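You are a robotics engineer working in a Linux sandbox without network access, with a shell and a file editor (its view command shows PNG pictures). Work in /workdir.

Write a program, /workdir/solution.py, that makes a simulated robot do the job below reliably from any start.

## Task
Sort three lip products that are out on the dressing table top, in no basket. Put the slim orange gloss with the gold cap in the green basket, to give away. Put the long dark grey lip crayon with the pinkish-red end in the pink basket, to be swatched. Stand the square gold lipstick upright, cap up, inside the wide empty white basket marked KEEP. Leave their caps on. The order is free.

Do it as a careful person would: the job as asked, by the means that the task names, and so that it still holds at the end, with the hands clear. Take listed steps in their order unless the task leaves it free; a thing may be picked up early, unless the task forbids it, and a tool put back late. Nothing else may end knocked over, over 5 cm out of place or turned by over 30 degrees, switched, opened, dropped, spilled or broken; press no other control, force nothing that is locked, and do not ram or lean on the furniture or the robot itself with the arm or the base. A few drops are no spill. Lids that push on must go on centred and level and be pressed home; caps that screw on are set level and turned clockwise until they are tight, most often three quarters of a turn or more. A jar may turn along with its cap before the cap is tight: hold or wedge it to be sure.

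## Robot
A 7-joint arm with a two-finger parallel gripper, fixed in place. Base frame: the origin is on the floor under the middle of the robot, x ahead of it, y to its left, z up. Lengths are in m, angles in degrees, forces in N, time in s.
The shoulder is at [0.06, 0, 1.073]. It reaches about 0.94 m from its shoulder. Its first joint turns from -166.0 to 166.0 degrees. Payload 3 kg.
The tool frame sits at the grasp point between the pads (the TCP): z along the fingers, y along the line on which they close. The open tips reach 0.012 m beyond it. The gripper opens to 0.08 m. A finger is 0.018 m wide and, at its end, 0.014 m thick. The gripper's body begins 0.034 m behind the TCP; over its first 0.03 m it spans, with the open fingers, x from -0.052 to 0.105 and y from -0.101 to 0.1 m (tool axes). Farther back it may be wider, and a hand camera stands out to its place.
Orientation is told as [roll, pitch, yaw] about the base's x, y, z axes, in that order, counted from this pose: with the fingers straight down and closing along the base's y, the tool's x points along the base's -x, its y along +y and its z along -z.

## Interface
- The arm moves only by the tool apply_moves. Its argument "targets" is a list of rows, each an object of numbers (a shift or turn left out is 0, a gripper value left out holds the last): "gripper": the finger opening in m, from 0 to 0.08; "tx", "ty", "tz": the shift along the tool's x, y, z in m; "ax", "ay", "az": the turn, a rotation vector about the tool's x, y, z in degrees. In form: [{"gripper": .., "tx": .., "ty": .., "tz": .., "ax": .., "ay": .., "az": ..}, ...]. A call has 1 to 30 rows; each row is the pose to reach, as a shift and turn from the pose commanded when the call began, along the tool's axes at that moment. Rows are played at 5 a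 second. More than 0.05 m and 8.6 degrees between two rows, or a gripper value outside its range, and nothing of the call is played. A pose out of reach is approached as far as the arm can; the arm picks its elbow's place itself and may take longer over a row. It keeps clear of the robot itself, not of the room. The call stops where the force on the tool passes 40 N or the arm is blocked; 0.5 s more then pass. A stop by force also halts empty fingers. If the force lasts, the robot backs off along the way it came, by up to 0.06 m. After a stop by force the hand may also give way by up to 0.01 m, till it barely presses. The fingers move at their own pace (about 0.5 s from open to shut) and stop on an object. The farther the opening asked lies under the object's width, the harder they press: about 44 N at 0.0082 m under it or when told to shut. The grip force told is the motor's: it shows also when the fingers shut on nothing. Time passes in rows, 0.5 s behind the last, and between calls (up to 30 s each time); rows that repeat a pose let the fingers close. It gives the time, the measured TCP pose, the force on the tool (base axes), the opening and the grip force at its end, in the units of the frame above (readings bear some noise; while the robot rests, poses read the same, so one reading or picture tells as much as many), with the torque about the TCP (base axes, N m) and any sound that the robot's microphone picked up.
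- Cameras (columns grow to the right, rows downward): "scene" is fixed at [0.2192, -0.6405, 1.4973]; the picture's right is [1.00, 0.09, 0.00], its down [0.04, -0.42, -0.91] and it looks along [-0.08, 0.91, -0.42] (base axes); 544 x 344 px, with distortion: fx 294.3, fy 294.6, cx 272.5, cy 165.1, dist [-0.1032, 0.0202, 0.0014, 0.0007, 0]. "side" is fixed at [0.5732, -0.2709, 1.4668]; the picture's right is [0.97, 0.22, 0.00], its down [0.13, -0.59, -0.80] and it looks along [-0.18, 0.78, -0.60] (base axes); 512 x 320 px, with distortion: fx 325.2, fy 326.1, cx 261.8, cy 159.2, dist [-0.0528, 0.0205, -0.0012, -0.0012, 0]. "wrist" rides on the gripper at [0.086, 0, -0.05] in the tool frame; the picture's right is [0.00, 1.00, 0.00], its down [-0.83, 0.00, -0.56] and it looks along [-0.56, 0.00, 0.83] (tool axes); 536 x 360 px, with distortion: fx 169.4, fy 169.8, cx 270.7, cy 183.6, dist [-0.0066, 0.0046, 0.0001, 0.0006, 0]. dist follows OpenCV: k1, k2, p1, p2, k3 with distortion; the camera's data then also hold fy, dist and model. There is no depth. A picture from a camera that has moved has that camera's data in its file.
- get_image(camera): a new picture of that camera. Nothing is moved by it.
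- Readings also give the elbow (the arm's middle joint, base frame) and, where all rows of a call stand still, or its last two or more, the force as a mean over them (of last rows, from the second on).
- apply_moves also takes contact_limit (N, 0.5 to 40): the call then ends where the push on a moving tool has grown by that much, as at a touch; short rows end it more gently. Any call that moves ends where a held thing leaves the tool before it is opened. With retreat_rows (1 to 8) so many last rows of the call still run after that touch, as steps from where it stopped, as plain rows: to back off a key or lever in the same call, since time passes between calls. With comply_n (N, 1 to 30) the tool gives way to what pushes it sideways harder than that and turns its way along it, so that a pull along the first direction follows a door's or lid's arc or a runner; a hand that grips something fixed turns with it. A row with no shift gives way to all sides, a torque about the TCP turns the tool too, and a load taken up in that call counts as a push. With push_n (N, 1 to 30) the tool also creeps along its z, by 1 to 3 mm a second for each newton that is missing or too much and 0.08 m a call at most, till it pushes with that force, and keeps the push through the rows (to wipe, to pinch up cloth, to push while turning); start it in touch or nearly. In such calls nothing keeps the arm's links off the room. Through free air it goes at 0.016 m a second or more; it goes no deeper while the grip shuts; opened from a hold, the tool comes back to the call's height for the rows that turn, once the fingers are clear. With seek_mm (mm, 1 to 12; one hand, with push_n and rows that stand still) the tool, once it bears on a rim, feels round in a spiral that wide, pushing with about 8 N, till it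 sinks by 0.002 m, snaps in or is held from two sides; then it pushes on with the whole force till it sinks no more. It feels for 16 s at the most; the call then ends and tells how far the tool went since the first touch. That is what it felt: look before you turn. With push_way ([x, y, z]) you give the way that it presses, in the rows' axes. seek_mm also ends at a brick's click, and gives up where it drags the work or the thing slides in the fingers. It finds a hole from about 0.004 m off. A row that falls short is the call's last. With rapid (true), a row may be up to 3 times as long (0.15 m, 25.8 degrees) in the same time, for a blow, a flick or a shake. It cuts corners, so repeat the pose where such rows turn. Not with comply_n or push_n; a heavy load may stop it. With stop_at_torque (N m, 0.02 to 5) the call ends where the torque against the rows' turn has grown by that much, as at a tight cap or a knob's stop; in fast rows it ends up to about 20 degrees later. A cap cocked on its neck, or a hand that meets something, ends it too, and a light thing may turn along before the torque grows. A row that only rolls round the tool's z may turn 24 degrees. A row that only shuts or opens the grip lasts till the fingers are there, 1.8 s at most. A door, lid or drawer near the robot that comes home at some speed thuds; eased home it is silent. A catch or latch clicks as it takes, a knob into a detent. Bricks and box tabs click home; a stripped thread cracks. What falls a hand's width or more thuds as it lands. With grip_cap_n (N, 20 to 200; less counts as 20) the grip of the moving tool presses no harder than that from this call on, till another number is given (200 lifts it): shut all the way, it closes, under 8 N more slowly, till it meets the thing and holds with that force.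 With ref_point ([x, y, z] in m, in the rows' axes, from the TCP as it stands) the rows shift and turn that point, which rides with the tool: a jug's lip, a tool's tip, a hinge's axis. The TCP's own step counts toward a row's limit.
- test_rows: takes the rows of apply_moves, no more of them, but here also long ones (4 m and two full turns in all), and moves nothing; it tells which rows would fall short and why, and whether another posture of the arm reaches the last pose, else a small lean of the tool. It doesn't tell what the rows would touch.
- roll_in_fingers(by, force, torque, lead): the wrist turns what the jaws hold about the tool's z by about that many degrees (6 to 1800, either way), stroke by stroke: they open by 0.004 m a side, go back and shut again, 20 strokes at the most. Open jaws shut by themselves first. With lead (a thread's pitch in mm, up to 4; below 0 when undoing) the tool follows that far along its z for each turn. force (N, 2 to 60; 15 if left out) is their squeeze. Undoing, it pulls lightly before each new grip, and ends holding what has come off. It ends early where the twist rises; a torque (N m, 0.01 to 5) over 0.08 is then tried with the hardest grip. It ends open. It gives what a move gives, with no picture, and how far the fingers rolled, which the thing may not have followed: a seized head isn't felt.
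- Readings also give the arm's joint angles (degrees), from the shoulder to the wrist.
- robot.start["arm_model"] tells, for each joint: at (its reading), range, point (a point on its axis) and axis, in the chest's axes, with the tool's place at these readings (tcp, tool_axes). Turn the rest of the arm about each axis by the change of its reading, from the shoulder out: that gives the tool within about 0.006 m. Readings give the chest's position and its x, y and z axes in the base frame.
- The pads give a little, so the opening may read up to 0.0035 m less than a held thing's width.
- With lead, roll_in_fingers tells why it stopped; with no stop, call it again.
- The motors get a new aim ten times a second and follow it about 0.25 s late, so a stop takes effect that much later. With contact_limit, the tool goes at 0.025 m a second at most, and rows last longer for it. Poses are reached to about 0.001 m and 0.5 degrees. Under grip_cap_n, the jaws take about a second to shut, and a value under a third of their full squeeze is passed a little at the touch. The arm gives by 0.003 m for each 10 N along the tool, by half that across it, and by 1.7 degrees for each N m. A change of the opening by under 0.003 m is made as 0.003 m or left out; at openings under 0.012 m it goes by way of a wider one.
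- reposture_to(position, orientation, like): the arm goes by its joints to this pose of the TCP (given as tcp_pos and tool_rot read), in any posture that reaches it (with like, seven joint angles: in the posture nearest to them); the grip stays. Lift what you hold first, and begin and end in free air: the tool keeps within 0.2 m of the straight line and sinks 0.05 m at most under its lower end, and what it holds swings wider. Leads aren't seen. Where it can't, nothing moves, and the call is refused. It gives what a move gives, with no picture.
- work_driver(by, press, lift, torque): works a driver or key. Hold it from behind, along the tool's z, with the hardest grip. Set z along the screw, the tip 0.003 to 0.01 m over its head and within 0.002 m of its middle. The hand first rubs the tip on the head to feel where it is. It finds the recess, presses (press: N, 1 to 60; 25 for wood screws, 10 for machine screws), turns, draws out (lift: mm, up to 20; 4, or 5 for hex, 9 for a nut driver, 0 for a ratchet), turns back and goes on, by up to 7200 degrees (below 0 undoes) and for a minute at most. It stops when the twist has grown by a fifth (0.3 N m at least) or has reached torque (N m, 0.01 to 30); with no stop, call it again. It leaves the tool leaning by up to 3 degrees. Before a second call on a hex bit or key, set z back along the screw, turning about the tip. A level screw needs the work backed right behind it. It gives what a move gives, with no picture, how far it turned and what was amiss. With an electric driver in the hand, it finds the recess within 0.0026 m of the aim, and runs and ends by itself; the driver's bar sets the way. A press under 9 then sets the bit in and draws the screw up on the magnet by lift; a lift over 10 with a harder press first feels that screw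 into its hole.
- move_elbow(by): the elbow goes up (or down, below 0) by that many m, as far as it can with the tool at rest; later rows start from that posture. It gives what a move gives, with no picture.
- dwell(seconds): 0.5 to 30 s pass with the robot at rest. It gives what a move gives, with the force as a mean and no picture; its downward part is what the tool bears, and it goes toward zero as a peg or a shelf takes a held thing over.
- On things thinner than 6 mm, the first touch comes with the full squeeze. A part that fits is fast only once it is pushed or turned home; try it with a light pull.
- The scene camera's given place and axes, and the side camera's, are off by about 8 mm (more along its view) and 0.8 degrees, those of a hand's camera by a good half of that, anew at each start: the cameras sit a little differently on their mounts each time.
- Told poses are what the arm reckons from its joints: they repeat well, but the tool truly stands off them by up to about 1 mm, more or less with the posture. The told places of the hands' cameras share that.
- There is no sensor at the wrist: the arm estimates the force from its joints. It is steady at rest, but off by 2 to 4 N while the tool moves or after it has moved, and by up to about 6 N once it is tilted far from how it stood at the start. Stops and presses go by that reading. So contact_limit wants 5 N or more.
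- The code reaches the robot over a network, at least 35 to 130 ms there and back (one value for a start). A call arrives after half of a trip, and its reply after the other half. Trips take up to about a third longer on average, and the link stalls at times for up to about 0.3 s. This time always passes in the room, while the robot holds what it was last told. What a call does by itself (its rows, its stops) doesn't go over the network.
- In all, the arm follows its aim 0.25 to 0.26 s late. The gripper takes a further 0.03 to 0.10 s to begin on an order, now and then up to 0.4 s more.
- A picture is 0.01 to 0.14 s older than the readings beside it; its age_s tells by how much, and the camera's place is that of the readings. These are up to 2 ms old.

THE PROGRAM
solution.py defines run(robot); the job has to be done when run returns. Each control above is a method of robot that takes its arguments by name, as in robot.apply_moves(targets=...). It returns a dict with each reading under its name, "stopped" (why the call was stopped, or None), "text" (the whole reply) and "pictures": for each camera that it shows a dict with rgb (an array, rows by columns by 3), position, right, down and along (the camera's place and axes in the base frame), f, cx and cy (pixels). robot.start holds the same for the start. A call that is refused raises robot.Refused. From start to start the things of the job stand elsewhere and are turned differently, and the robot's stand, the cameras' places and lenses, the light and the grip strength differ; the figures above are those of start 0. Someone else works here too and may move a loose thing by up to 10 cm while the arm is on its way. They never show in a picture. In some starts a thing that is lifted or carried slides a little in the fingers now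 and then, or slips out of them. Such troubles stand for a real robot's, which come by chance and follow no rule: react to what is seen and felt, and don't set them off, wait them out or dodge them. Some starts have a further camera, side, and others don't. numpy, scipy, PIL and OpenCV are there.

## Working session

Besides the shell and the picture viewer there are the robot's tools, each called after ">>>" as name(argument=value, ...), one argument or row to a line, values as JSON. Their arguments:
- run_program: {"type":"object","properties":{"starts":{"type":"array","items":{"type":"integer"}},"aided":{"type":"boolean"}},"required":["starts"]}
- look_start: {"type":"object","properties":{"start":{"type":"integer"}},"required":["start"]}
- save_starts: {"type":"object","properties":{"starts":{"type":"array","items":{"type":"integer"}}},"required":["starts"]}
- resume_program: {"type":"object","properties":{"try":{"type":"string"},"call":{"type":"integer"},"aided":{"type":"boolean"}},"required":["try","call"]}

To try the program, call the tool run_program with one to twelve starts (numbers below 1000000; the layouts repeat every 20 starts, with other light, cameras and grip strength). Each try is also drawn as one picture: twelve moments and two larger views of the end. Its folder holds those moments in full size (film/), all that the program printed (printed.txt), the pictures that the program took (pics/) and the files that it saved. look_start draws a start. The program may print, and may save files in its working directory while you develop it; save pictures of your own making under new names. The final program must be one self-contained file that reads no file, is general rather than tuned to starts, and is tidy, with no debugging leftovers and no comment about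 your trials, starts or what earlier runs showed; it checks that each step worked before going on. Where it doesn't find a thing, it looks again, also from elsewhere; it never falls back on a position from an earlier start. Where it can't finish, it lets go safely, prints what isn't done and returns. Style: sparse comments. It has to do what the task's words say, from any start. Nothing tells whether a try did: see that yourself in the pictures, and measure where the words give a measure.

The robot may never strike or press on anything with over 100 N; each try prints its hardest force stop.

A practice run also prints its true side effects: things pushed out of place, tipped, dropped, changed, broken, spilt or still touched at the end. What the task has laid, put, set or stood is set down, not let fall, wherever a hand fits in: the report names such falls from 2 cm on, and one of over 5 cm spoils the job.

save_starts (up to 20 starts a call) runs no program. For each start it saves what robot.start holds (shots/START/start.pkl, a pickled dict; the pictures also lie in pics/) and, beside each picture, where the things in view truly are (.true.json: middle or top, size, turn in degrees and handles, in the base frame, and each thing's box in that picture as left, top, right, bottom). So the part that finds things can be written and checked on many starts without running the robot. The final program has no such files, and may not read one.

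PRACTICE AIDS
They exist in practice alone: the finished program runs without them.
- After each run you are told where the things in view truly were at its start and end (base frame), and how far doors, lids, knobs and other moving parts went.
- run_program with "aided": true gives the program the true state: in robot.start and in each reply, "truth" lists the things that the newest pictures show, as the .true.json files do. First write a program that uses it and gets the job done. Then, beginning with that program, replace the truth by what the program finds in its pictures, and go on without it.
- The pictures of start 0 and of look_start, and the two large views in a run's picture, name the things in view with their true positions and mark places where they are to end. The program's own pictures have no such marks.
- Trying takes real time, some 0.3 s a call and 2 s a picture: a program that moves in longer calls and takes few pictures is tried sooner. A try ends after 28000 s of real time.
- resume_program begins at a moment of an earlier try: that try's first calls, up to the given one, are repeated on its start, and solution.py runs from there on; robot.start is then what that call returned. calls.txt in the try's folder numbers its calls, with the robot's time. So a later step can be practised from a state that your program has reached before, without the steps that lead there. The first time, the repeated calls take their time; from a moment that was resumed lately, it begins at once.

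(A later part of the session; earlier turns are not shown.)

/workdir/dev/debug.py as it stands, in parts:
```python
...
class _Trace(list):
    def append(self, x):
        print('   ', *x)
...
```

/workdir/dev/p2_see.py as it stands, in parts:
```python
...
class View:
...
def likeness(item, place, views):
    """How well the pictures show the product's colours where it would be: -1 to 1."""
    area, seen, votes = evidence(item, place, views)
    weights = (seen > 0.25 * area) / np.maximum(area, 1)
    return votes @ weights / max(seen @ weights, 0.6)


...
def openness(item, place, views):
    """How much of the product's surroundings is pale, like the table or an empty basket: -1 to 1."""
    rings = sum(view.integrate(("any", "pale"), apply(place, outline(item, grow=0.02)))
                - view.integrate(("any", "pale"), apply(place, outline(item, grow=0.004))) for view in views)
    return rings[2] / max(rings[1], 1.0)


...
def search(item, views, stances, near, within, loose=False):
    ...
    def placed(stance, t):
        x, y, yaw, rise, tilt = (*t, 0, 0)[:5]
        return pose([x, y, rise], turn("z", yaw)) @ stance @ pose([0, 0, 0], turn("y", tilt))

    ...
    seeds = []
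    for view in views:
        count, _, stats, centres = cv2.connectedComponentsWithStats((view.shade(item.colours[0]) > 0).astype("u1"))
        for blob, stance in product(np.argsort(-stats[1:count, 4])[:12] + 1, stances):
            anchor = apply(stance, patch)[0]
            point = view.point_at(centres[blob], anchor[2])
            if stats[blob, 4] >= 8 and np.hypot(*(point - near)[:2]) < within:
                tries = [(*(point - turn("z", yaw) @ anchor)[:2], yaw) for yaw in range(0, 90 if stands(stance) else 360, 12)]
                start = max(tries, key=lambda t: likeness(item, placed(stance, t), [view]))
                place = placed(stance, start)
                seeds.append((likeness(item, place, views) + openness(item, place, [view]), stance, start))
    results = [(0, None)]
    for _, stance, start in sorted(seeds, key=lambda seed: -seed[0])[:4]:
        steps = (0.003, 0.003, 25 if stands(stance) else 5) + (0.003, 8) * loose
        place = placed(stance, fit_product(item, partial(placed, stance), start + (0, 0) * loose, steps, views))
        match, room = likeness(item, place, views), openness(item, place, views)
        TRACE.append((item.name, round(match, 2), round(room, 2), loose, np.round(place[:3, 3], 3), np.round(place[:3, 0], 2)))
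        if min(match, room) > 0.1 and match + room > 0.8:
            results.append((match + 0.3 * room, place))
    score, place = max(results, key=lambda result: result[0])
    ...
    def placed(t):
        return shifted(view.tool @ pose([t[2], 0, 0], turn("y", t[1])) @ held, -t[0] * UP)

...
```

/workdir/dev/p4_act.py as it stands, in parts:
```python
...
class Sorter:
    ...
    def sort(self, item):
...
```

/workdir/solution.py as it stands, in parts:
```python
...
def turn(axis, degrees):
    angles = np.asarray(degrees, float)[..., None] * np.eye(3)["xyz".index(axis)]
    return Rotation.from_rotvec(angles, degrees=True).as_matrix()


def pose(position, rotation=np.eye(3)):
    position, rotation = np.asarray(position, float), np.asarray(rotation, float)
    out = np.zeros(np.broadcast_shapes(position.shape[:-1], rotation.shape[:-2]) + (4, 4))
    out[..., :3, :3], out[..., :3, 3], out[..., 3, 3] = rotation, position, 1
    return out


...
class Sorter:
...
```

```bash
cd /workdir; cat dev/p4_act.py
```

```text
# ---------------------------------------------------------------- acting

# Viewpoints as (bearing, distance from the shoulder, height over the table, twist, pitch).
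SWEEPS = (((88, 0.66, 0.27, 0, 10), (72, 0.64, 0.24, -45, 5), (60, 0.62, 0.29, 45, 25),
           (46, 0.66, 0.27, -15, -10), (33, 0.62, 0.24, 50, 10), (18, 0.66, 0.27, 0, 15)),
          ((100, 0.6, 0.27, 20, 0), (80, 0.55, 0.24, 30, 15), (58, 0.68, 0.27, -20, -10),
           (42, 0.55, 0.24, -35, 15), (25, 0.6, 0.27, 25, -5), (5, 0.6, 0.27, -20, 10)))


class Setback(Exception):
    """A step did not work; the message says how."""


class Arm:
    """The robot's motion calls, with poses in the base frame."""

    def __init__(self, robot):
        self.robot = robot
        self.note(robot.start)

    def note(self, reply):
        axes = Rotation.from_euler("xyz", reply["tool_rot"], degrees=True).as_matrix()
        self.tool, self.width = pose(reply["tcp_pos"], axes @ TOOL_DOWN), reply["gripper_width"]
        return reply["stopped"]

    def follow(self, poses, **options):
        """Returns why the motion was stopped, or None."""
        for first in range(0, len(poses), 24):
            local = np.linalg.inv(self.tool) @ poses[first:first + 24]
            values = np.c_[local[:, :3, 3], Rotation.from_matrix(local[:, :3, :3]).as_rotvec(degrees=True)]
            rows = [dict(zip(("tx", "ty", "tz", "ax", "ay", "az"), row)) for row in values.tolist()]
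            try:
                stopped = self.note(self.robot.apply_moves(targets=rows, **options))
            except self.robot.Refused:
                stopped = "a move was refused"
            if stopped:
                return stopped
        return None

    def go(self, goal, **options):
        stopped = self.follow(route(self.tool, goal), **options)
        distance, angle = gap(self.tool, goal)
        if stopped or distance > 0.012 or angle > 4:
            raise Setback(stopped or "the arm did not reach its pose")

    def lower(self, goal, beyond):
        """Feels its way down to the goal and up to `beyond` it; returns how far past it that ended.

        The force reading is rough, so a touch counts only when it comes twice at the same depth.
        """
        way = way_down(goal)
        depths = np.r_[np.arange(-0.016, -0.005, 0.002), np.arange(beyond, -0.005, -0.0008)[::-1]]
        touch = -np.inf
        for _ in range(8):
            depth = (self.tool[:3, 3] - goal[:3, 3]) @ way
            if depth < -0.022:
                stopped = self.follow(route(self.tool, shifted(goal, -0.018 * way)), contact_limit=8)
            else:
                stopped = self.follow(shifted(goal, depths[depths > depth][:, None] * way), contact_limit=5)
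            before, depth = depth, (self.tool[:3, 3] - goal[:3, 3]) @ way
            if (stopped and depth < touch + 0.0015) or (not stopped and before >= -0.022):
                break
            touch = depth if stopped else touch
        return depth

    def grip(self, opening):
        self.note(self.robot.apply_moves(targets=[{"gripper": float(opening)}], grip_cap_n=GRIP_FORCE))

    def picture(self):
        self.note(self.robot.dwell(seconds=0.5))
        return View(self.robot.get_image(camera="wrist")["pictures"]["wrist"], self.tool, self.width)


class Sorter:
    def __init__(self, robot):
        self.arm = Arm(robot)
        self.level, self.calibration = USUAL_TABLE_HEIGHT, None
        self.baskets, self.places, self.homes, self.done = {}, {}, {}, set()
        self.item = self.held = self.origin = None

    def obstacles(self, item):
        rims = np.vstack([apply(basket, rim_points(colour, 0.008)[0]) for colour, basket in self.baskets.items()])
        others = [spheres(other, place, 0.008) for other, place in self.places.items() if other is not item]
        return np.vstack([np.c_[rims, np.full(len(rims), RIM_RADIUS)], *others])

    def above(self, tools):
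        """The poses backed off until the hand passes over the baskets, and so does its load if it slides or swings."""
        load = apply(self.held, outline(self.item)) if self.item else np.zeros((1, 3))
        lack = np.maximum(TRAVEL_HEIGHT - lowest(tools, np.vstack([load, *hand_parts(self.arm.width)])),
                          RIM_HEIGHT + 0.012 + np.linalg.norm(load, axis=1).max() - tools[..., 2, 3])
        way = way_down(tools)
        return shifted(tools, (np.maximum(self.level + lack, 0) / way[..., 2])[..., None] * way)

    def rise(self):
        goal = self.above(self.arm.tool)
        if gap(goal, self.arm.tool)[0] > 0.006:
            self.arm.go(goal)

    def travel(self, goal):
        """Goes to the pose, or as low over it as is free of the things on the table."""
        self.rise()
        goal = self.above(goal)
        stopped = self.arm.follow(self.above(route(self.arm.tool, goal)))
        if stopped or gap(self.arm.tool, goal)[0] > 0.015:
            raise Setback(stopped or "the arm did not reach its pose")

    def viewpoint(self, bearing, distance, height, twisted, pitch):
        spot = SHOULDER + distance * turn("z", bearing)[:, 0]
        return pose([*spot[:2], self.level + height], hand(bearing + twisted, pitch))

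    def look(self):
        view = self.arm.picture().develop(*self.calibration)
        if self.item:
            self.held = fit_held(self.item, self.held, view)
            view.hide(apply(view.tool @ self.held, outline(self.item)), 3)
        return view

    def inspect(self, place):
        """Two close views of a place, from different sides."""
        out = place[:3, 3] - SHOULDER
        views = []
        for twisted in (-30, 45)[::1 if twist(self.arm.tool) < 8 else -1]:
            self.travel(self.viewpoint(heading(out), min(np.hypot(*out[:2]), 0.74), 0.16, twisted, 0))
            views.append(self.look())
        return views

    def sweep(self, viewpoints):
        self.rise()
        self.arm.grip(0.08)
        views = []
        for viewpoint in viewpoints[::1 if heading(self.arm.tool[:3, 3]) > 45 else -1]:
            self.travel(self.viewpoint(*viewpoint))
            views.append(self.arm.picture())
        self.calibration = self.calibration or calibrate(views)
        return [view.develop(*self.calibration) for view in views]

    def survey(self):
        """Finds the table's height, and the baskets and products that are not yet known."""
        for viewpoints in SWEEPS:
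            first = self.calibration is None
            views = self.sweep(viewpoints)
            for colour in [colour for colour in RIM_HALF_SIZE if colour not in self.baskets]:
                basket = find_basket(colour, views, self.level, free_height=first)
                if basket is not None:
                    self.baskets[colour] = basket
            if first and self.baskets:
                self.set_level(np.mean([basket[2, 3] for basket in self.baskets.values()]))
            for item in [item for item in PRODUCTS if item not in self.places]:
                place = find_product(item, views, self.level)
                if place is not None:
                    self.places[item] = place
                    self.homes.setdefault(item, place[:2, 3].copy())
            if len(self.baskets) == len(RIM_HALF_SIZE) and len(self.places) == len(PRODUCTS):
                return

    def set_level(self, level):
        for place in self.places.values():
            place[2, 3] += level - self.level
        for basket in self.baskets.values():
            basket[2, 3] = level
        self.level = level

    def relocate(self, item):
        """Looks for a product around where it was last, and returns the views; forgets its place if it is gone."""
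        near = self.places.pop(item)
        self.rise()
        self.arm.grip(0.08)
        views = self.inspect(near)
        place = find_product(item, views, self.level, near[:3, 3], 0.22)
        if place is None:
            raise Setback("it is not where it was")
        self.places[item] = place
        return views

    def confirm_basket(self, colour, views):
        """Updates a basket's pose from close views; returns whether it still stood where it was."""
        basket, match = fit_basket(colour, self.baskets[colour], views, 0.002)
        TRACE.append(("confirm", colour, round(match, 2), np.round(gap(basket, self.baskets[colour]), 4)))
        if match > 0.3 and gap(basket, self.baskets[colour])[0] < 0.015:
            self.baskets[colour] = basket
            return True
        basket = find_basket(colour, self.inspect(basket), self.level, basket[:3, 3])
        if basket is None:
            raise Setback(f"the {colour} basket is not where it was")
        self.baskets[colour] = basket
        return False

    def choose_grasp(self, item):
        """A grasp that suits the delivery; for a fallen lipstick that has none, one to shift it with."""
        place, obstacles = self.places[item], self.obstacles(item)
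        grasp = plan(item, place, self.baskets[item.basket], self.level, obstacles, self.arm.tool)
        if grasp is None and item.upright and not stands(place):
            grasp = next(iter(grasps(item, place, self.level, obstacles, self.arm.tool)), None)
        if grasp is None:
            raise Setback("there is no room for the hand")
        return grasp

    def aim(self, item):
        """Hovers over the product until a picture confirms the planned grasp."""
        looked = False
        for tries in range(7):
            place, grasp = self.places[item], self.choose_grasp(item)
            distance, angle = gap(self.above(grasp.tool), self.arm.tool)
            if abs(self.arm.width - grasp.opening) > 0.003:
                self.arm.grip(grasp.opening)
            if looked and distance < 0.012 + 0.004 * tries and angle < 12 + 3 * tries:
                return grasp
            self.travel(grasp.tool)
            view = self.look()
            seen = search(item, [view], [shifted(place, -place[:3, 3] * [1, 1, 0])], place[:3, 3], 0.1)[1]
            looked = seen is not None and gap(seen, place)[0] < 0.012
            if not looked:
                self.relocate(item)
                continue
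            # A square post's turn shows poorly in a single view.
            self.places[item] = pose(seen[:3, 3], (place if stands(place) else seen)[:3, :3])
            for colour, basket in list(self.baskets.items()):
                if looked and colour != "white" and inside(colour, basket, place[:3, 3], -0.1).all():
                    looked = self.confirm_basket(colour, [view])
        raise Setback("its place stays uncertain")

    def take(self, item):
        grasp = self.aim(item)
        self.arm.go(self.above(grasp.tool))
        past = self.arm.lower(grasp.tool, 0 if stands(self.places[item]) else 0.006)
        if past < -0.006:
            raise Setback("the hand met something on its way down")
        tips = lowest(self.arm.tool, np.vstack(hand_parts(grasp.opening)[:2]))
        if grasp.cost < 3 and not item.upright and past < 0.005 and abs(tips - self.level) < 0.007:
            self.set_level(tips)
        self.arm.grip(0)
        if not self.holds(item):
            self.arm.grip(grasp.opening)
            raise Setback("the fingers did not close squarely on it")
        self.item, self.origin = item, (self.places.pop(item), heading(self.arm.tool[:3, 1]) - 90)
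        self.held = squared(np.linalg.inv(self.arm.tool) @ self.origin[0])

    def holds(self, item):
        return -0.005 < self.arm.width - 2 * item.radius < 0.0015

    def deliver(self, item):
        """Carries the held product over its basket, checks both, and sets it down."""
        looked = False
        for tries in range(7):
            move = release(item, self.held, self.baskets[item.basket], self.obstacles(item), self.arm.tool)
            if move is None:
                raise Setback("as it is held, it can't be set down in its basket")
            distance, angle = gap(self.above(move.tool), self.arm.tool)
            if looked and distance < 0.012 + 0.004 * tries and angle < 8 + 3 * tries:
                break
            self.travel(move.tool)
            looked = self.confirm_basket(item.basket, [self.look()])
        else:
            raise Setback("its basket's place stays uncertain")
        self.arm.go(self.above(move.tool))
        past = self.arm.lower(move.tool, 0.012 if item.upright else 0)
        if not self.holds(item):
            raise Setback("it slipped out")
        if past < (-0.038 if item.upright else -0.008):
            raise Setback("the hand met something on its way down")
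        self.let_go(0.05 if item.upright else self.arm.width + 0.0038)

    def let_go(self, opening):
        self.places[self.item] = self.arm.tool @ self.held
        self.item = None
        self.arm.grip(opening)
        self.rise()

    def put_back(self):
        """Lowers the held product onto the table; a fallen lipstick is laid where the hand can stand it up."""
        item, (place, yaw) = self.item, self.origin
        tool = set_down(item, self.held, np.append(place[:2, 3], self.level), yaw, stands(place))
        if item.upright and not stands(place):
            obstacles = self.obstacles(item)

            def cost(tool):
                grasp = plan(item, tool @ self.held, self.baskets[item.basket], self.level, obstacles, tool)
                blocked = grasp is None or free_travel(tool[None], 0.04, obstacles, 0.004)[0] < 0
                return strain(tool) + (1000 if blocked else grasp.cost)

            spot = np.append(self.homes[item], self.level)
            tool = min((set_down(item, self.held, spot, yaw, False) for yaw in range(0, 360, 20)), key=cost)
        with suppress(Setback):
            self.travel(tool)
        if self.holds(item):
            self.arm.lower(shifted(self.arm.tool, (tool[2, 3] - self.arm.tool[2, 3]) * UP), 0.008)

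    def is_sorted(self, item):
        if item not in self.places or item.basket not in self.baskets:
            return False
        place = self.places[item]
        settled = stands(place) if item.upright else place[2, 3] < self.level + 0.025
        return settled and inside(item.basket, self.baskets[item.basket], place[:3, 3]).all()

    def sort(self, item):
        if item not in self.places or item.basket not in self.baskets:
            self.survey()
        if item not in self.places or item.basket not in self.baskets:
            raise Setback("it or its basket is nowhere to be seen")
        if not self.is_sorted(item):
            self.take(item)
            self.deliver(item)
        self.confirm_basket(item.basket, self.relocate(item))
        if not self.is_sorted(item):
            raise Setback("it did not end up as it should")
        self.done.add(item)

    def recover(self, item):
        """Leaves the hand empty and clear, and forgets what the setback has put in doubt."""
        self.done.clear()
        if self.item is None:
            self.baskets.clear()
            self.places.pop(item, None)
            self.rise()
            return
        if self.holds(item):
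            self.put_back()
        self.let_go(self.arm.width + 0.012)
        self.relocate(item)


def run(robot):
    sorter, setbacks = Sorter(robot), {item: [] for item in PRODUCTS}
    while pending := [item for item in PRODUCTS if item not in sorter.done and len(setbacks[item]) < TRIES]:
        item = min(pending, key=lambda item: (sorter.is_sorted(item), len(setbacks[item]) // 3))
        try:
            sorter.sort(item)
        except Setback as setback:
            setbacks[item].append(setback)
            print(f"The {item.name}: {setback}.")
            with suppress(Setback):
                sorter.recover(item)
    with suppress(Setback):
        sorter.travel(sorter.viewpoint(45, 0.5, 0.3, 0, 0))
    for item in PRODUCTS:
        if item not in sorter.done:
            print(f"Not done: the {item.name} is not in the {item.basket} basket as asked ({setbacks[item][-1]}).")
```

```bash
cd /workdir; cat dev/tfind.py; cat dev/tplan.py; cat dev/hook_drop.py; cat dev/debug.py; cat dev/build.sh; ls; ls runs 2>/dev/null | tail -20
```

```text
import sys, time; sys.path.insert(0,'dev')
from inhand import *
np.set_printoptions(precision=3)
def views(D, ks): return [View(D['log'][k]['picture'], D['log'][k]['tool'], D['log'][k]['width']).develop(*D['calibration']) for k in ks]
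if __name__ == '__main__':
    D = pickle.load(open('runs/%s/log.pkl' % sys.argv[1], 'rb')); it = PRODUCTS[int(sys.argv[2])]
    for a in sys.argv[3:]:
        ks = list(map(int, a.split(','))); c, ax = true_pose(D['log'][ks[-1]]['T'], it.name); t0 = time.time(); TRACE.clear()
        p = find_product(it, views(D, ks), 0.75, c, 0.22)
        print(a, 'true', c, ax, 'found', None if p is None else (p[:3, 3], p[:3, 0]), '%.1fs' % (time.time() - t0))
        for t in TRACE: print('    ', *t)
import sys, time, json, glob
TRACE = []
exec(''.join(open(f'dev/{p}.py').read() for p in ('p1_head', 'p2_see', 'p3_plan')))
np.set_printoptions(precision=3, suppress=True, linewidth=220)
def rest(it, x, y, yaw, level, standing=False):
    return pose([x, y, 0], turn('z', yaw)) @ resting(it, level, 90 * standing)
def layout(s):
    T = json.load(open('dev/layouts.json'))[str(s)]
    B = {c: pose([*T[n].get('centre', T[n].get('top'))[:2], .75], turn('z', T[n]['yaw'] + (90 if 0 else 0))) for c, n in (('green', 'give away basket'), ('pink', 'to swatch basket'), ('white', 'keep basket'))}
    P = {LIPSTICK: rest(LIPSTICK, *T['square lipstick']['centre'][:2], T['square lipstick']['yaw'], .75, True)}
    for it, k, off in ((GLOSS, 'lip gloss', 0.01425), (CRAYON, 'lip crayon', 0.002)):
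        t = T[k]; a = np.radians(t['yaw'] + 90); P[it] = rest(it, t['centre'][0] + off*np.cos(a), t['centre'][1] + off*np.sin(a), np.degrees(a), .75)
    return B, P
def obstacles(B, P, skip):
    out = [np.c_[(p := apply(b, rim_points(c, 0.008)[0])), np.full(len(p), RIM_RADIUS)] for c, b in B.items()]
    return np.vstack(out + [spheres(i, p, 0.008) for i, p in P.items() if i is not skip])
def desc(t):
    roll = np.degrees(np.arcsin(t[2, 1])); w = way_down(t)
    return 'tw%4.0f p%4.0f r%4.0f z%.4f' % (twist(t), np.degrees(np.arctan2(-w @ t[:3, 0], w @ t[:3, 2])), roll, t[2, 3])
if __name__ == '__main__':
  for s in (map(int, sys.argv[1:]) if sys.argv[1:] else range(20)):
    try: B, P = layout(s)
    except KeyError: continue
    for it in PRODUCTS:
        t0 = time.time(); O = obstacles(B, P, it)
        g = plan(it, P[it], B[it.basket], .75, O, np.eye(4))
        if g is None: print(s, it.name, 'NO PLAN'); continue
        held = np.linalg.inv(g.tool) @ P[it]; r = release(it, held, B[it.basket], O, np.eye(4))
        end = r.tool @ held
        print('%2d %-8s G %.1f %s o%.3f s%6.3f | R %.1f %s fall %.4f slope %3.0f at %s %.1fs' % (s, it.name.split()[-1], g.cost, desc(g.tool), g.opening, np.linalg.inv(held)[0, 3], r.cost, desc(r.tool), end[2, 3] - .752 - (it.length/2 if it.upright else it.radius), np.degrees(np.arcsin(min(1, end[2, 0]))), (np.linalg.inv(B[it.basket]) @ end)[:2, 3], time.time() - t0), flush=True)
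        P[it] = end

# ---- practice hook: lets the lipstick go once in mid-carry
_deliver, _dropped = Sorter.deliver, set()
def _drop(self, item):
    if item is LIPSTICK and id(self) not in _dropped:
        _dropped.add(id(self))
        rng = np.random.default_rng(int(self.arm.robot.start['pictures']['wrist']['rgb'].sum()))
        move = release(item, self.held, self.baskets[item.basket], self.obstacles(item), self.arm.tool)
        self.rise()
        share = rng.choice([0.0, 0.0, 0.2, 1.0])
        spot = self.arm.tool[:3, 3] + share * (self.above(move.tool)[:3, 3] - self.arm.tool[:3, 3])
        lean = Rotation.from_rotvec(turn('z', rng.uniform(0, 360))[:, 0] * 17, degrees=True).as_matrix()
        self.arm.go(pose(spot - [0, 0, 0.0 if share else 0.05], lean @ self.arm.tool[:3, :3]))
        self.arm.grip(0.06); self.arm.go(shifted(self.arm.tool, 0.03 * UP)); self.arm.grip(0)
        raise Setback("TEST drop at %.1f" % share)
    return _deliver(self, item)
Sorter.deliver = _drop
PRODUCTS_ALL = PRODUCTS
_sort = Sorter.sort
def _only(self, item):
    if item is LIPSTICK: return _sort(self, item)
    self.done.add(item)
Sorter.sort = _only


# ---- development wrapper
import pickle, time
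class _Trace(list):
    def append(self, x):
        print('   ', *x)
TRACE = _Trace()
_run = run
_NAMES = ('square lipstick', 'lip crayon', 'lip gloss', 'give away basket', 'to swatch basket', 'keep basket')
class _Spy:
    def __init__(s, robot):
        s.r, s.start, s.Refused, s.T, s.log, s.o, s.n = robot, robot.start, robot.Refused, {}, [], robot.start, 0
        s.truth(robot.start)
    def truth(s, o):
        for t in o.get('truth', []):
            if 'centre' in t or t['name'] not in s.T:
                old = s.T.get(t['name'])
                if t['name'] in _NAMES and old and 'centre' in old and (np.linalg.norm(np.subtract(old['centre'], t['centre'])) > 0.0015 or abs(old['yaw'] - t['yaw']) > 2):
                    print('  TRUE', t['name'], t['centre'], t['yaw'], t.get('tilt'))
                s.T[t['name']] = t
    def __getattr__(s, name):
        def call(**kw):
            o = getattr(s.r, name)(**kw); s.n += 1
            if name == 'get_image':
                s.truth(o); so = _S[0]
                s.log.append(dict(n=s.n, picture=o['pictures']['wrist'], tool=so.arm.tool, width=so.arm.width, T=dict(s.T), item=so.item and so.item.name, held=so.held, baskets={k: v.copy() for k, v in so.baskets.items()}, level=so.level))
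                print(s.n, 'picture', len(s.log) - 1)
            elif name != 'test_rows':
                s.o = o
                if name != 'dwell':
                    print(s.n, name[:5], len(kw.get('targets', [])), kw.get('contact_limit', ''), 't=%.1f' % o['time_s'], o['tcp_pos'], o['tool_rot'], 'F', o['contact_force'], 'w', o['gripper_width'], (o['stopped'] or '')[:70], 'SHORT' if 'short' in o['text'] or 'out of reach' in o['text'] else '')
            return o
        return call
_S = []
_init = Sorter.__init__
def _spy_init(self, robot):
    _init(self, robot); _S.append(self)
Sorter.__init__ = _spy_init
def _wrap(name):
    f = getattr(Sorter, name)
    def g(self, *a):
        print('>>', name, *[getattr(x, 'name', '') for x in a])
        return f(self, *a)
    setattr(Sorter, name, g)
for _n in ('survey', 'take', 'deliver', 'relocate', 'recover', 'let_go', 'put_back'):
    _wrap(_n)
_lvl = Sorter.set_level
def _set_level(self, level):
    print('    level %.4f' % level); _lvl(self, level)
Sorter.set_level = _set_level
def run(robot):
    np.set_printoptions(precision=4, suppress=True, linewidth=200)
    spy = _Spy(robot); _S.clear(); t0 = time.process_time()
    import io, contextlib, traceback
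    out = io.StringIO()
    try:
        with contextlib.redirect_stdout(out):
            _run(spy)
    except Exception:
        out.write('CRASH ' + traceback.format_exc())
    finally:
        open('trace.txt', 'w').write(out.getvalue())
        pickle.dump(dict(log=spy.log, calibration=_S[0].calibration), open('log.pkl', 'wb'))
    text = out.getvalue()
    print('\n'.join(l for l in text.splitlines() if l.startswith(('The ', 'Not done'))) or 'no setbacks', text[text.index('CRASH'):] if 'CRASH' in text else '', 'cpu %.0f' % (time.process_time() - t0))
#!/bin/sh
# build.sh dev|final
cd /workdir
if [ "$1" = final ]; then
  cat dev/p1_head.py dev/p2_see.py dev/p3_plan.py dev/p4_act.py | grep -v 'TRACE' > solution.py
else
  cat dev/p1_head.py dev/p2_see.py dev/p3_plan.py dev/p4_act.py dev/debug.py > solution.py
fi
python3 -c "import solution" && wc -l solution.py
dev
dev_bak1
pics
runs
shots
solution.py
start0
011_start40
012_start41
012_start43
012_start47
012_start49
012_start50
012_start58
013_start40
014_start38
014_start41
014_start47
014_start49
014_start50
014_start58
015_start60
015_start62
015_start66
015_start69
015_start73
015_start75
```

```bash
cd /workdir; python3 - <<'E'
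p='dev/p2_see.py'; s=open(p).read()
old="""                start = max(tries, key=lambda t: likeness(item, placed(stance, t), [view]))
                place = placed(stance, start)
                seeds.append((likeness(item, place, views) + openness(item, place, [view]), stance, start))
"""
new="""                tries.sort(key=lambda t: -likeness(item, placed(stance, t), [view]))
                match, start = max((likeness(item, placed(stance, t), views), t) for t in tries[:6])
                seeds.append((match + openness(item, placed(stance, start), [view]), stance, start))
"""
assert old in s
open(p,'w').write(s.replace(old,new))
E
sed -n 1,30p dev/inhand.py; python3 dev/tfind.py 015_start66 0 7,8 9,10 0,1,2,3,4,5
```

```text
import sys, pickle, glob
TRACE = []
exec(''.join(open(f'dev/{p}.py').read() for p in ('p1_head', 'p2_see', 'p3_plan')))
np.set_printoptions(precision=1, suppress=True, linewidth=220)
NAMES = {LIPSTICK.name: ('square lipstick', 'square lipstick cap', 0.0275), CRAYON.name: ('lip crayon', 'lip crayon cap', 0.002), GLOSS.name: ('lip gloss', 'lip gloss wand cap', 0.01425)}
ITEM = {i.name: i for i in PRODUCTS}
def true_pose(T, name):
    n, c, off = NAMES[name]; t = T[n]
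    if name == LIPSTICK.name:
        ax = np.subtract(T[c]['centre'], t['centre']); ax /= np.linalg.norm(ax)
        if t['tilt'] == 0: ax = UP
    else:
        a, b = np.radians(t['yaw'] + 90), np.radians(t['tilt']); ax = np.array([np.cos(a)*np.sin(b), np.sin(a)*np.sin(b), np.cos(b)])
        if c in T and t['tilt'] != 90:
            d = np.subtract(T[c]['centre'], t['centre'])
            if np.linalg.norm(d) < 0.06 and d[:2] @ ax[:2] < 0: ax[:2] *= -1
    return np.array(t['centre']) + off*ax, ax
if __name__ == '__main__':
  for f in sorted(glob.glob('runs/%s/log.pkl' % sys.argv[1])):
    D = pickle.load(open(f, 'rb')); out = []
    for k, o in enumerate(D['log']):
        if o['item']:
            c, ax = true_pose(o['T'], o['item']); R = o['tool'][:3, :3]
            c = R.T @ (c - o['tool'][:3, 3]); ax = R.T @ ax; h = o['held']
            ang = np.degrees(np.arctan2(-ax[2], ax[0]) - np.arctan2(-h[2, 0], h[0, 0])); ang = (ang + 180) % 360 - 180
            out.append('%d %s %s %.0f' % (k, o['item'].split()[-1][:2], (c - h[:3, 3])*1e3, ang))
    print(f.split('/')[1], ' | '.join(out))
7,8 true [0.511 0.546 0.789] [-0.4   -0.636  0.66 ] found (array([0.512, 0.546, 0.789]), array([-0.392, -0.634,  0.667])) 5.3s
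     square gold lipstick 0.19 0.77 False [0.508 0.552 0.76 ] [0.71 0.71 0.  ]
     square gold lipstick 0.18 0.73 False [0.521 0.541 0.76 ] [-0.17 -0.98  0.  ]
     square gold lipstick 0.2 0.76 False [0.499 0.525 0.793] [0. 0. 1.]
     square gold lipstick 0.21 0.76 False [0.499 0.525 0.793] [-0.  0.  1.]
     square gold lipstick 0.85 0.89 True [0.512 0.546 0.789] [-0.39 -0.64  0.67]
     square gold lipstick 0.85 0.89 True [0.512 0.546 0.789] [ 0.39  0.63 -0.67]
     square gold lipstick 0.85 0.89 True [0.512 0.546 0.789] [-0.39 -0.63  0.67]
     square gold lipstick 0.85 0.89 True [0.512 0.546 0.789] [ 0.39  0.63 -0.67]
     seam [[0.003, 0.003], [0.018, 0.019]]
9,10 true [0.511 0.546 0.789] [-0.4   -0.636  0.66 ] found (array([0.511, 0.545, 0.79 ]), array([-0.39 , -0.634,  0.667])) 3.7s
     square gold lipstick -0.07 0.85 False [0.525 0.556 0.76 ] [-0.09 -1.    0.  ]
     square gold lipstick -0.07 0.83 False [0.518 0.565 0.76 ] [0.79 0.62 0.  ]
     square gold lipstick -0.02 0.88 False [0.501 0.526 0.793] [-0.  0.  1.]
     square gold lipstick -0.02 0.88 False [0.5   0.526 0.793] [-0.  0.  1.]
     square gold lipstick 0.81 0.97 True [0.511 0.545 0.79 ] [-0.39 -0.63  0.67]
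     square gold lipstick 0.8 0.97 True [0.511 0.545 0.79 ] [ 0.39  0.63 -0.67]
     square gold lipstick 0.8 0.97 True [0.511 0.545 0.79 ] [-0.39 -0.64  0.67]
     square gold lipstick 0.8 0.97 True [0.511 0.545 0.79 ] [ 0.39  0.63 -0.67]
     seam [[0.0, 0.002], [0.001, 0.001]]
0,1,2,3,4,5 true [0.389 0.431 0.792] [0. 0. 1.] found (array([0.39 , 0.431, 0.793]), array([0., 0., 1.])) 3.2s
     square gold lipstick 0.65 0.98 False [0.39  0.431 0.793] [0. 0. 1.]
     square gold lipstick 0.66 0.96 False [0.389 0.432 0.793] [0. 0. 1.]
     square gold lipstick 0.66 0.97 False [0.39  0.431 0.793] [0. 0. 1.]
     square gold lipstick 0.65 0.98 False [0.39  0.431 0.793] [0. 0. 1.]
```

```bash
cd /workdir; timeout 550 python3 dev/tplan.py
```

```text
 0 lipstick G 0.8 tw  78 p  -9 r   0 z0.8110 o0.052 s 0.018 | R 1.0 tw  22 p  -9 r   0 z0.8130 fall 0.0000 slope  90 at [ 0.027 -0.02 ] 0.6s
 0 crayon   G 7.1 tw -20 p -18 r   0 z0.7647 o0.036 s-0.024 | R 13.3 tw  27 p -12 r   0 z0.7861 fall 0.0170 slope  -6 at [-0.041  0.   ] 2.4s
 0 gloss    G 2.0 tw -29 p -18 r   0 z0.7647 o0.037 s-0.000 | R 9.8 tw  -8 p   0 r   0 z0.7836 fall 0.0173 slope -18 at [0. 0.] 9.4s
 1 lipstick G 1.0 tw  79 p -18 r   0 z0.8110 o0.052 s 0.018 | R 1.5 tw   7 p -18 r   0 z0.8130 fall 0.0000 slope  90 at [ 0.027 -0.04 ] 0.5s
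 1 crayon   G 1.5 tw -18 p  -9 r   0 z0.7638 o0.036 s-0.000 | R 11.2 tw 129 p   6 r   0 z0.7845 fall 0.0190 slope -15 at [0.028 0.   ] 3.7s
 1 gloss    G 8.3 tw -28 p -18 r   0 z0.7660 o0.037 s-0.018 | R 7.0 tw   3 p  -3 r   0 z0.7848 fall 0.0125 slope -15 at [ 0. -0.] 4.4s
 2 lipstick G 1.0 tw  88 p -18 r   0 z0.8110 o0.052 s 0.018 | R 1.3 tw  12 p -18 r   0 z0.8130 fall -0.0000 slope  90 at [-0.   -0.04] 0.4s
 2 crayon   G 1.5 tw -10 p   9 r   0 z0.7638 o0.036 s-0.000 | R 10.8 tw  69 p  -6 r   0 z0.7845 fall 0.0190 slope  15 at [ 0.028 -0.   ] 2.8s
 2 gloss    G 2.1 tw -20 p  18 r   0 z0.7647 o0.037 s 0.000 | R 9.9 tw 115 p   0 r   0 z0.7836 fall 0.0173 slope  18 at [ 0. -0.] 9.6s
 3 lipstick G 0.8 tw  78 p  -9 r   0 z0.8110 o0.052 s 0.018 | R 0.9 tw  22 p  -9 r   0 z0.8130 fall 0.0000 slope  90 at [ 0.027 -0.02 ] 0.4s
 3 crayon   G 1.5 tw -19 p  -9 r   0 z0.7638 o0.036 s-0.000 | R 11.3 tw  92 p   6 r   0 z0.7845 fall 0.0190 slope -15 at [-0.028  0.   ] 4.3s
 3 gloss    G 5.3 tw -30 p  -9 r   0 z0.7638 o0.037 s-0.018 | R 8.5 tw 102 p   9 r   0 z0.7857 fall 0.0149 slope -18 at [-0.018  0.   ] 3.5s
 4 lipstick G 0.8 tw  83 p  -9 r   0 z0.8110 o0.052 s 0.018 | R 0.8 tw  23 p  -9 r   0 z0.8130 fall -0.0000 slope  90 at [ 0.   -0.02] 0.3s
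 4 crayon   G 1.5 tw -15 p   9 r   0 z0.7638 o0.036 s 0.000 | R 10.8 tw  43 p  -6 r   0 z0.7845 fall 0.0190 slope  15 at [-0.028  0.   ] 3.0s
 4 gloss    G 2.0 tw -26 p  18 r   0 z0.7647 o0.037 s 0.000 | R 9.7 tw  21 p   0 r   0 z0.7836 fall 0.0173 slope  18 at [ 0. -0.] 3.9s
 5 lipstick G 0.8 tw  78 p  -9 r   0 z0.8110 o0.052 s 0.018 | R 0.9 tw  22 p  -9 r   0 z0.8130 fall 0.0000 slope  90 at [ 0.027 -0.02 ] 0.3s
 5 crayon   G 1.5 tw -19 p   9 r   0 z0.7638 o0.036 s 0.000 | R 10.8 tw  43 p  -6 r   0 z0.7845 fall 0.0190 slope  15 at [-0.028  0.   ] 3.1s
 5 gloss    G 2.0 tw -29 p -18 r   0 z0.7647 o0.037 s-0.000 | R 10.0 tw -27 p   0 r   0 z0.7836 fall 0.0173 slope -18 at [ 0. -0.] 7.7s
 6 lipstick G 0.7 tw  82 p   0 r   0 z0.8112 o0.052 s 0.018 | R 0.6 tw  38 p   0 r   0 z0.8132 fall 0.0000 slope  90 at [-0. -0.] 0.4s
 6 crayon   G 1.5 tw -17 p   9 r   0 z0.7638 o0.036 s 0.000 | R 10.8 tw  33 p  -6 r   0 z0.7845 fall 0.0190 slope  15 at [-0.028  0.   ] 4.0s
 6 gloss    G 2.0 tw -28 p -18 r   0 z0.7647 o0.037 s-0.000 | R 9.8 tw  -6 p   0 r   0 z0.7836 fall 0.0173 slope -18 at [-0.  0.] 9.0s
 7 lipstick G 0.7 tw  82 p   0 r   0 z0.8112 o0.052 s 0.018 | R 0.6 tw  38 p   0 r   0 z0.8132 fall 0.0000 slope  90 at [-0. -0.] 0.4s
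 7 crayon   G 1.5 tw -17 p  -9 r   0 z0.7638 o0.036 s-0.000 | R 11.1 tw 113 p   6 r   0 z0.7845 fall 0.0190 slope -15 at [-0.028 -0.   ] 5.6s
 7 gloss    G 2.0 tw -28 p -18 r   0 z0.7647 o0.037 s-0.000 | R 9.9 tw -17 p   0 r   0 z0.7836 fall 0.0173 slope -18 at [0. 0.] 10.7s
 8 lipstick G 1.0 tw  84 p -18 r   0 z0.8110 o0.052 s 0.018 | R 1.4 tw   9 p -18 r   0 z0.8130 fall 0.0000 slope  90 at [-0.   -0.04] 0.5s
 8 crayon   G 1.5 tw -14 p   9 r   0 z0.7638 o0.036 s 0.000 | R 11.9 tw  28 p  -6 r   0 z0.7847 fall 0.0191 slope  15 at [-0.042  0.   ] 2.2s
 8 gloss    G 1.9 tw -24 p -18 r   0 z0.7647 o0.037 s-0.000 | R 9.9 tw 111 p   0 r   0 z0.7836 fall 0.0173 slope -18 at [-0.  0.] 8.7s
 9 lipstick G 0.8 tw  88 p  -9 r   0 z0.8110 o0.052 s 0.018 | R 0.8 tw  27 p  -9 r   0 z0.8130 fall -0.0000 slope  90 at [0.   0.02] 0.3s
 9 crayon   G 1.5 tw -10 p  -9 r   0 z0.7638 o0.036 s-0.000 | R 11.1 tw  93 p   6 r   0 z0.7845 fall 0.0190 slope -15 at [-0.028 -0.   ] 4.5s
 9 gloss    G 1.9 tw -20 p -18 r   0 z0.7647 o0.037 s 0.000 | R 9.6 tw  47 p   0 r   0 z0.7836 fall 0.0173 slope -18 at [0. 0.] 5.0s
10 lipstick G 1.0 tw  79 p -18 r   0 z0.8110 o0.052 s 0.018 | R 1.5 tw   7 p -18 r   0 z0.8130 fall 0.0000 slope  90 at [ 0.027 -0.04 ] 0.5s
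10 crayon   G 7.7 tw 161 p  18 r   0 z0.7647 o0.036 s-0.023 | R 18.4 tw  97 p  -0 r -11 z0.7932 fall 0.0199 slope -18 at [-0.041  0.005] 2.4s
10 gloss    G 2.0 tw -28 p -18 r   0 z0.7647 o0.037 s 0.000 | R 9.7 tw  36 p   0 r   0 z0.7836 fall 0.0173 slope -18 at [ 0.018 -0.   ] 4.4s
11 lipstick G 1.0 tw  88 p -18 r   0 z0.8110 o0.052 s 0.018 | R 1.3 tw  12 p -18 r   0 z0.8130 fall -0.0000 slope  90 at [-0.   -0.04] 0.4s
11 crayon   G 1.5 tw -10 p   9 r   0 z0.7638 o0.036 s 0.000 | R 10.8 tw  34 p  -6 r   0 z0.7845 fall 0.0190 slope  15 at [0.028 0.   ] 2.4s
11 gloss    G 1.9 tw -20 p -18 r   0 z0.7647 o0.037 s 0.000 | R 9.7 tw  16 p   0 r   0 z0.7836 fall 0.0173 slope -18 at [0. 0.] 5.9s
12 lipstick G 1.0 tw  88 p -18 r   0 z0.8110 o0.052 s 0.018 | R 1.3 tw  12 p -18 r   0 z0.8130 fall -0.0000 slope  90 at [-0.   -0.04] 0.4s
12 crayon   G 1.5 tw -10 p   9 r   0 z0.7638 o0.036 s-0.000 | R 11.6 tw  32 p  -6 r   0 z0.7847 fall 0.0191 slope  15 at [-0.041  0.   ] 2.1s
12 gloss    G 1.9 tw -20 p -18 r   0 z0.7647 o0.037 s 0.000 | R 10.0 tw 121 p   0 r   0 z0.7836 fall 0.0173 slope -18 at [-0.  0.] 9.5s
13 lipstick G 0.8 tw  78 p  -9 r   0 z0.8110 o0.052 s 0.018 | R 1.0 tw  22 p  -9 r   0 z0.8130 fall 0.0000 slope  90 at [ 0.027 -0.02 ] 0.3s
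13 crayon   G 7.1 tw -20 p -18 r   0 z0.7647 o0.036 s-0.024 | R 13.2 tw  38 p -12 r   0 z0.7861 fall 0.0170 slope  -6 at [-0.041  0.   ] 2.2s
13 gloss    G 2.0 tw -29 p -18 r   0 z0.7647 o0.037 s-0.000 | R 9.7 tw  70 p   0 r   0 z0.7836 fall 0.0173 slope -18 at [-0. -0.] 6.4s
14 lipstick G 0.7 tw  77 p   0 r   0 z0.8112 o0.052 s 0.018 | R 0.7 tw  49 p   0 r   0 z0.8132 fall 0.0000 slope  90 at [-0.   -0.02] 0.4s
14 crayon   G 7.1 tw -22 p -18 r   0 z0.7647 o0.036 s-0.024 | R 14.5 tw  93 p   0 r  -9 z0.7919 fall 0.0185 slope -18 at [ 0.028 -0.004] 2.9s
14 gloss    G 2.0 tw -31 p  18 r   0 z0.7647 o0.037 s 0.000 | R 9.7 tw  30 p   0 r   0 z0.7836 fall 0.0173 slope  18 at [0. 0.] 4.1s
15 lipstick G 0.7 tw  82 p   0 r   0 z0.8112 o0.052 s 0.018 | R 0.6 tw  38 p   0 r   0 z0.8132 fall 0.0000 slope  90 at [-0. -0.] 0.4s
15 crayon   G 1.5 tw -17 p  -9 r   0 z0.7638 o0.036 s-0.000 | R 10.8 tw  68 p   6 r   0 z0.7845 fall 0.0190 slope -15 at [-0.028  0.   ] 3.8s
15 gloss    G 11.0 tw -27 p  18 r   4 z0.7669 o0.037 s 0.018 | R 6.9 tw  50 p   3 r   0 z0.7858 fall 0.0126 slope  15 at [0. 0.] 3.0s
16 lipstick G 0.7 tw  82 p   0 r   0 z0.8112 o0.052 s 0.018 | R 0.6 tw  38 p   0 r   0 z0.8132 fall 0.0000 slope  90 at [-0. -0.] 0.4s
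16 crayon   G 1.5 tw -17 p   9 r   0 z0.7638 o0.036 s-0.000 | R 10.9 tw   4 p  -6 r   0 z0.7845 fall 0.0190 slope  15 at [-0.028 -0.   ] 3.1s
16 gloss    G 2.0 tw -28 p -18 r   0 z0.7647 o0.037 s-0.000 | R 9.8 tw  93 p   0 r   0 z0.7836 fall 0.0173 slope -18 at [0. 0.] 9.3s
17 lipstick G 0.7 tw  88 p   0 r   0 z0.8112 o0.052 s 0.018 | R 0.6 tw  42 p   0 r   0 z0.8132 fall 0.0000 slope  90 at [0. 0.] 0.7s
17 crayon   G 1.5 tw -12 p   9 r   0 z0.7638 o0.036 s 0.000 | R 10.8 tw  20 p  -6 r   0 z0.7845 fall 0.0190 slope  15 at [0.028 0.   ] 3.9s
17 gloss    G 1.9 tw -23 p -18 r   0 z0.7647 o0.037 s-0.000 | R 9.7 tw  61 p   0 r   0 z0.7836 fall 0.0173 slope -18 at [0. 0.] 6.2s
18 lipstick G 0.8 tw  88 p  -9 r   0 z0.8110 o0.052 s 0.018 | R 0.8 tw  27 p  -9 r   0 z0.8130 fall 0.0000 slope  90 at [ 0.   -0.02] 0.3s
18 crayon   G 1.5 tw -11 p  -9 r   0 z0.7638 o0.036 s-0.000 | R 11.1 tw -28 p   6 r   0 z0.7845 fall 0.0190 slope -15 at [-0.028 -0.   ] 7.4s
18 gloss    G 17.4 tw -21 p  -0 r  11 z0.7672 o0.024 s 0.018 | R 8.1 tw  55 p -15 r   0 z0.7871 fall 0.0135 slope  15 at [0.053 0.   ] 2.1s
19 lipstick G 0.8 tw  88 p  -9 r   0 z0.8110 o0.052 s 0.018 | R 0.8 tw  27 p  -9 r   0 z0.8130 fall 0.0000 slope  90 at [ 0.   -0.02] 0.3s
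19 crayon   G 1.5 tw -11 p   9 r   0 z0.7638 o0.036 s 0.000 | R 10.8 tw  34 p  -6 r   0 z0.7845 fall 0.0190 slope  15 at [-0.028  0.   ] 2.3s
19 gloss    G 1.9 tw -22 p -18 r   0 z0.7647 o0.037 s-0.000 | R 9.6 tw  46 p   0 r   0 z0.7836 fall 0.0173 slope -18 at [0. 0.] 5.5s
```

```bash
cd /workdir; cat > dev/hook_move.py <<'E'

# ---- practice hook: spoils what is remembered, as if things had been moved
_take, _deliver, _spoilt = Sorter.take, Sorter.deliver, set()
def _spoil(place, rng, reach):
    shift = turn('z', rng.uniform(0, 360))[:, 0] * rng.uniform(0.02, reach)
    print('The TEST shift', shift.round(3))
    return pose(place[:3, 3] + shift, turn('z', rng.uniform(-25, 25)) @ place[:3, :3])
def _rng(self, k):
    return np.random.default_rng(int(self.arm.robot.start['pictures']['wrist']['rgb'].sum()) + k)
def _take2(self, item):
    if (id(self), item.name, 0) not in _spoilt:
        _spoilt.add((id(self), item.name, 0))
        self.places[item] = _spoil(self.places[item], _rng(self, len(item.name)), 0.1)
    return _take(self, item)
def _deliver2(self, item):
    if (id(self), item.name, 1) not in _spoilt:
        _spoilt.add((id(self), item.name, 1))
        self.baskets[item.basket] = _spoil(self.baskets[item.basket], _rng(self, 50 + len(item.name)), 0.1)
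    return _deliver(self, item)
Sorter.take, Sorter.deliver = _take2, _deliver2
E
dev/build.sh dev; cat dev/hook_move.py >> solution.py; cat dev/sum.py; cat dev/tr.sh
```

```text
1045 solution.py
import sys, glob, re
for f in sorted(glob.glob('runs/%s/trace.txt' % sys.argv[1])):
    t = open(f).read().splitlines(); print('==', f.split('/')[1])
    for l in t:
        if l.startswith(('The ', 'Not', 'CRASH', '>> put', '>> surv')) or (len(sys.argv) > 2 and re.search(sys.argv[2], l)): print('  ', l[:150])
#!/bin/sh
# tr.sh run pattern before after
sed -e 's/stopped in row/ROW/; s/the force on the tool changed.*/TOUCH/; s/the held thing left.*/LEFT/; s/square gold //; s/dark grey lip //; s/orange //' runs/$1/trace.txt | grep -v '^    \(lipstick\|crayon\|gloss\) ' | grep -B$3 -A$4 "$2" | cut -c1-130
```

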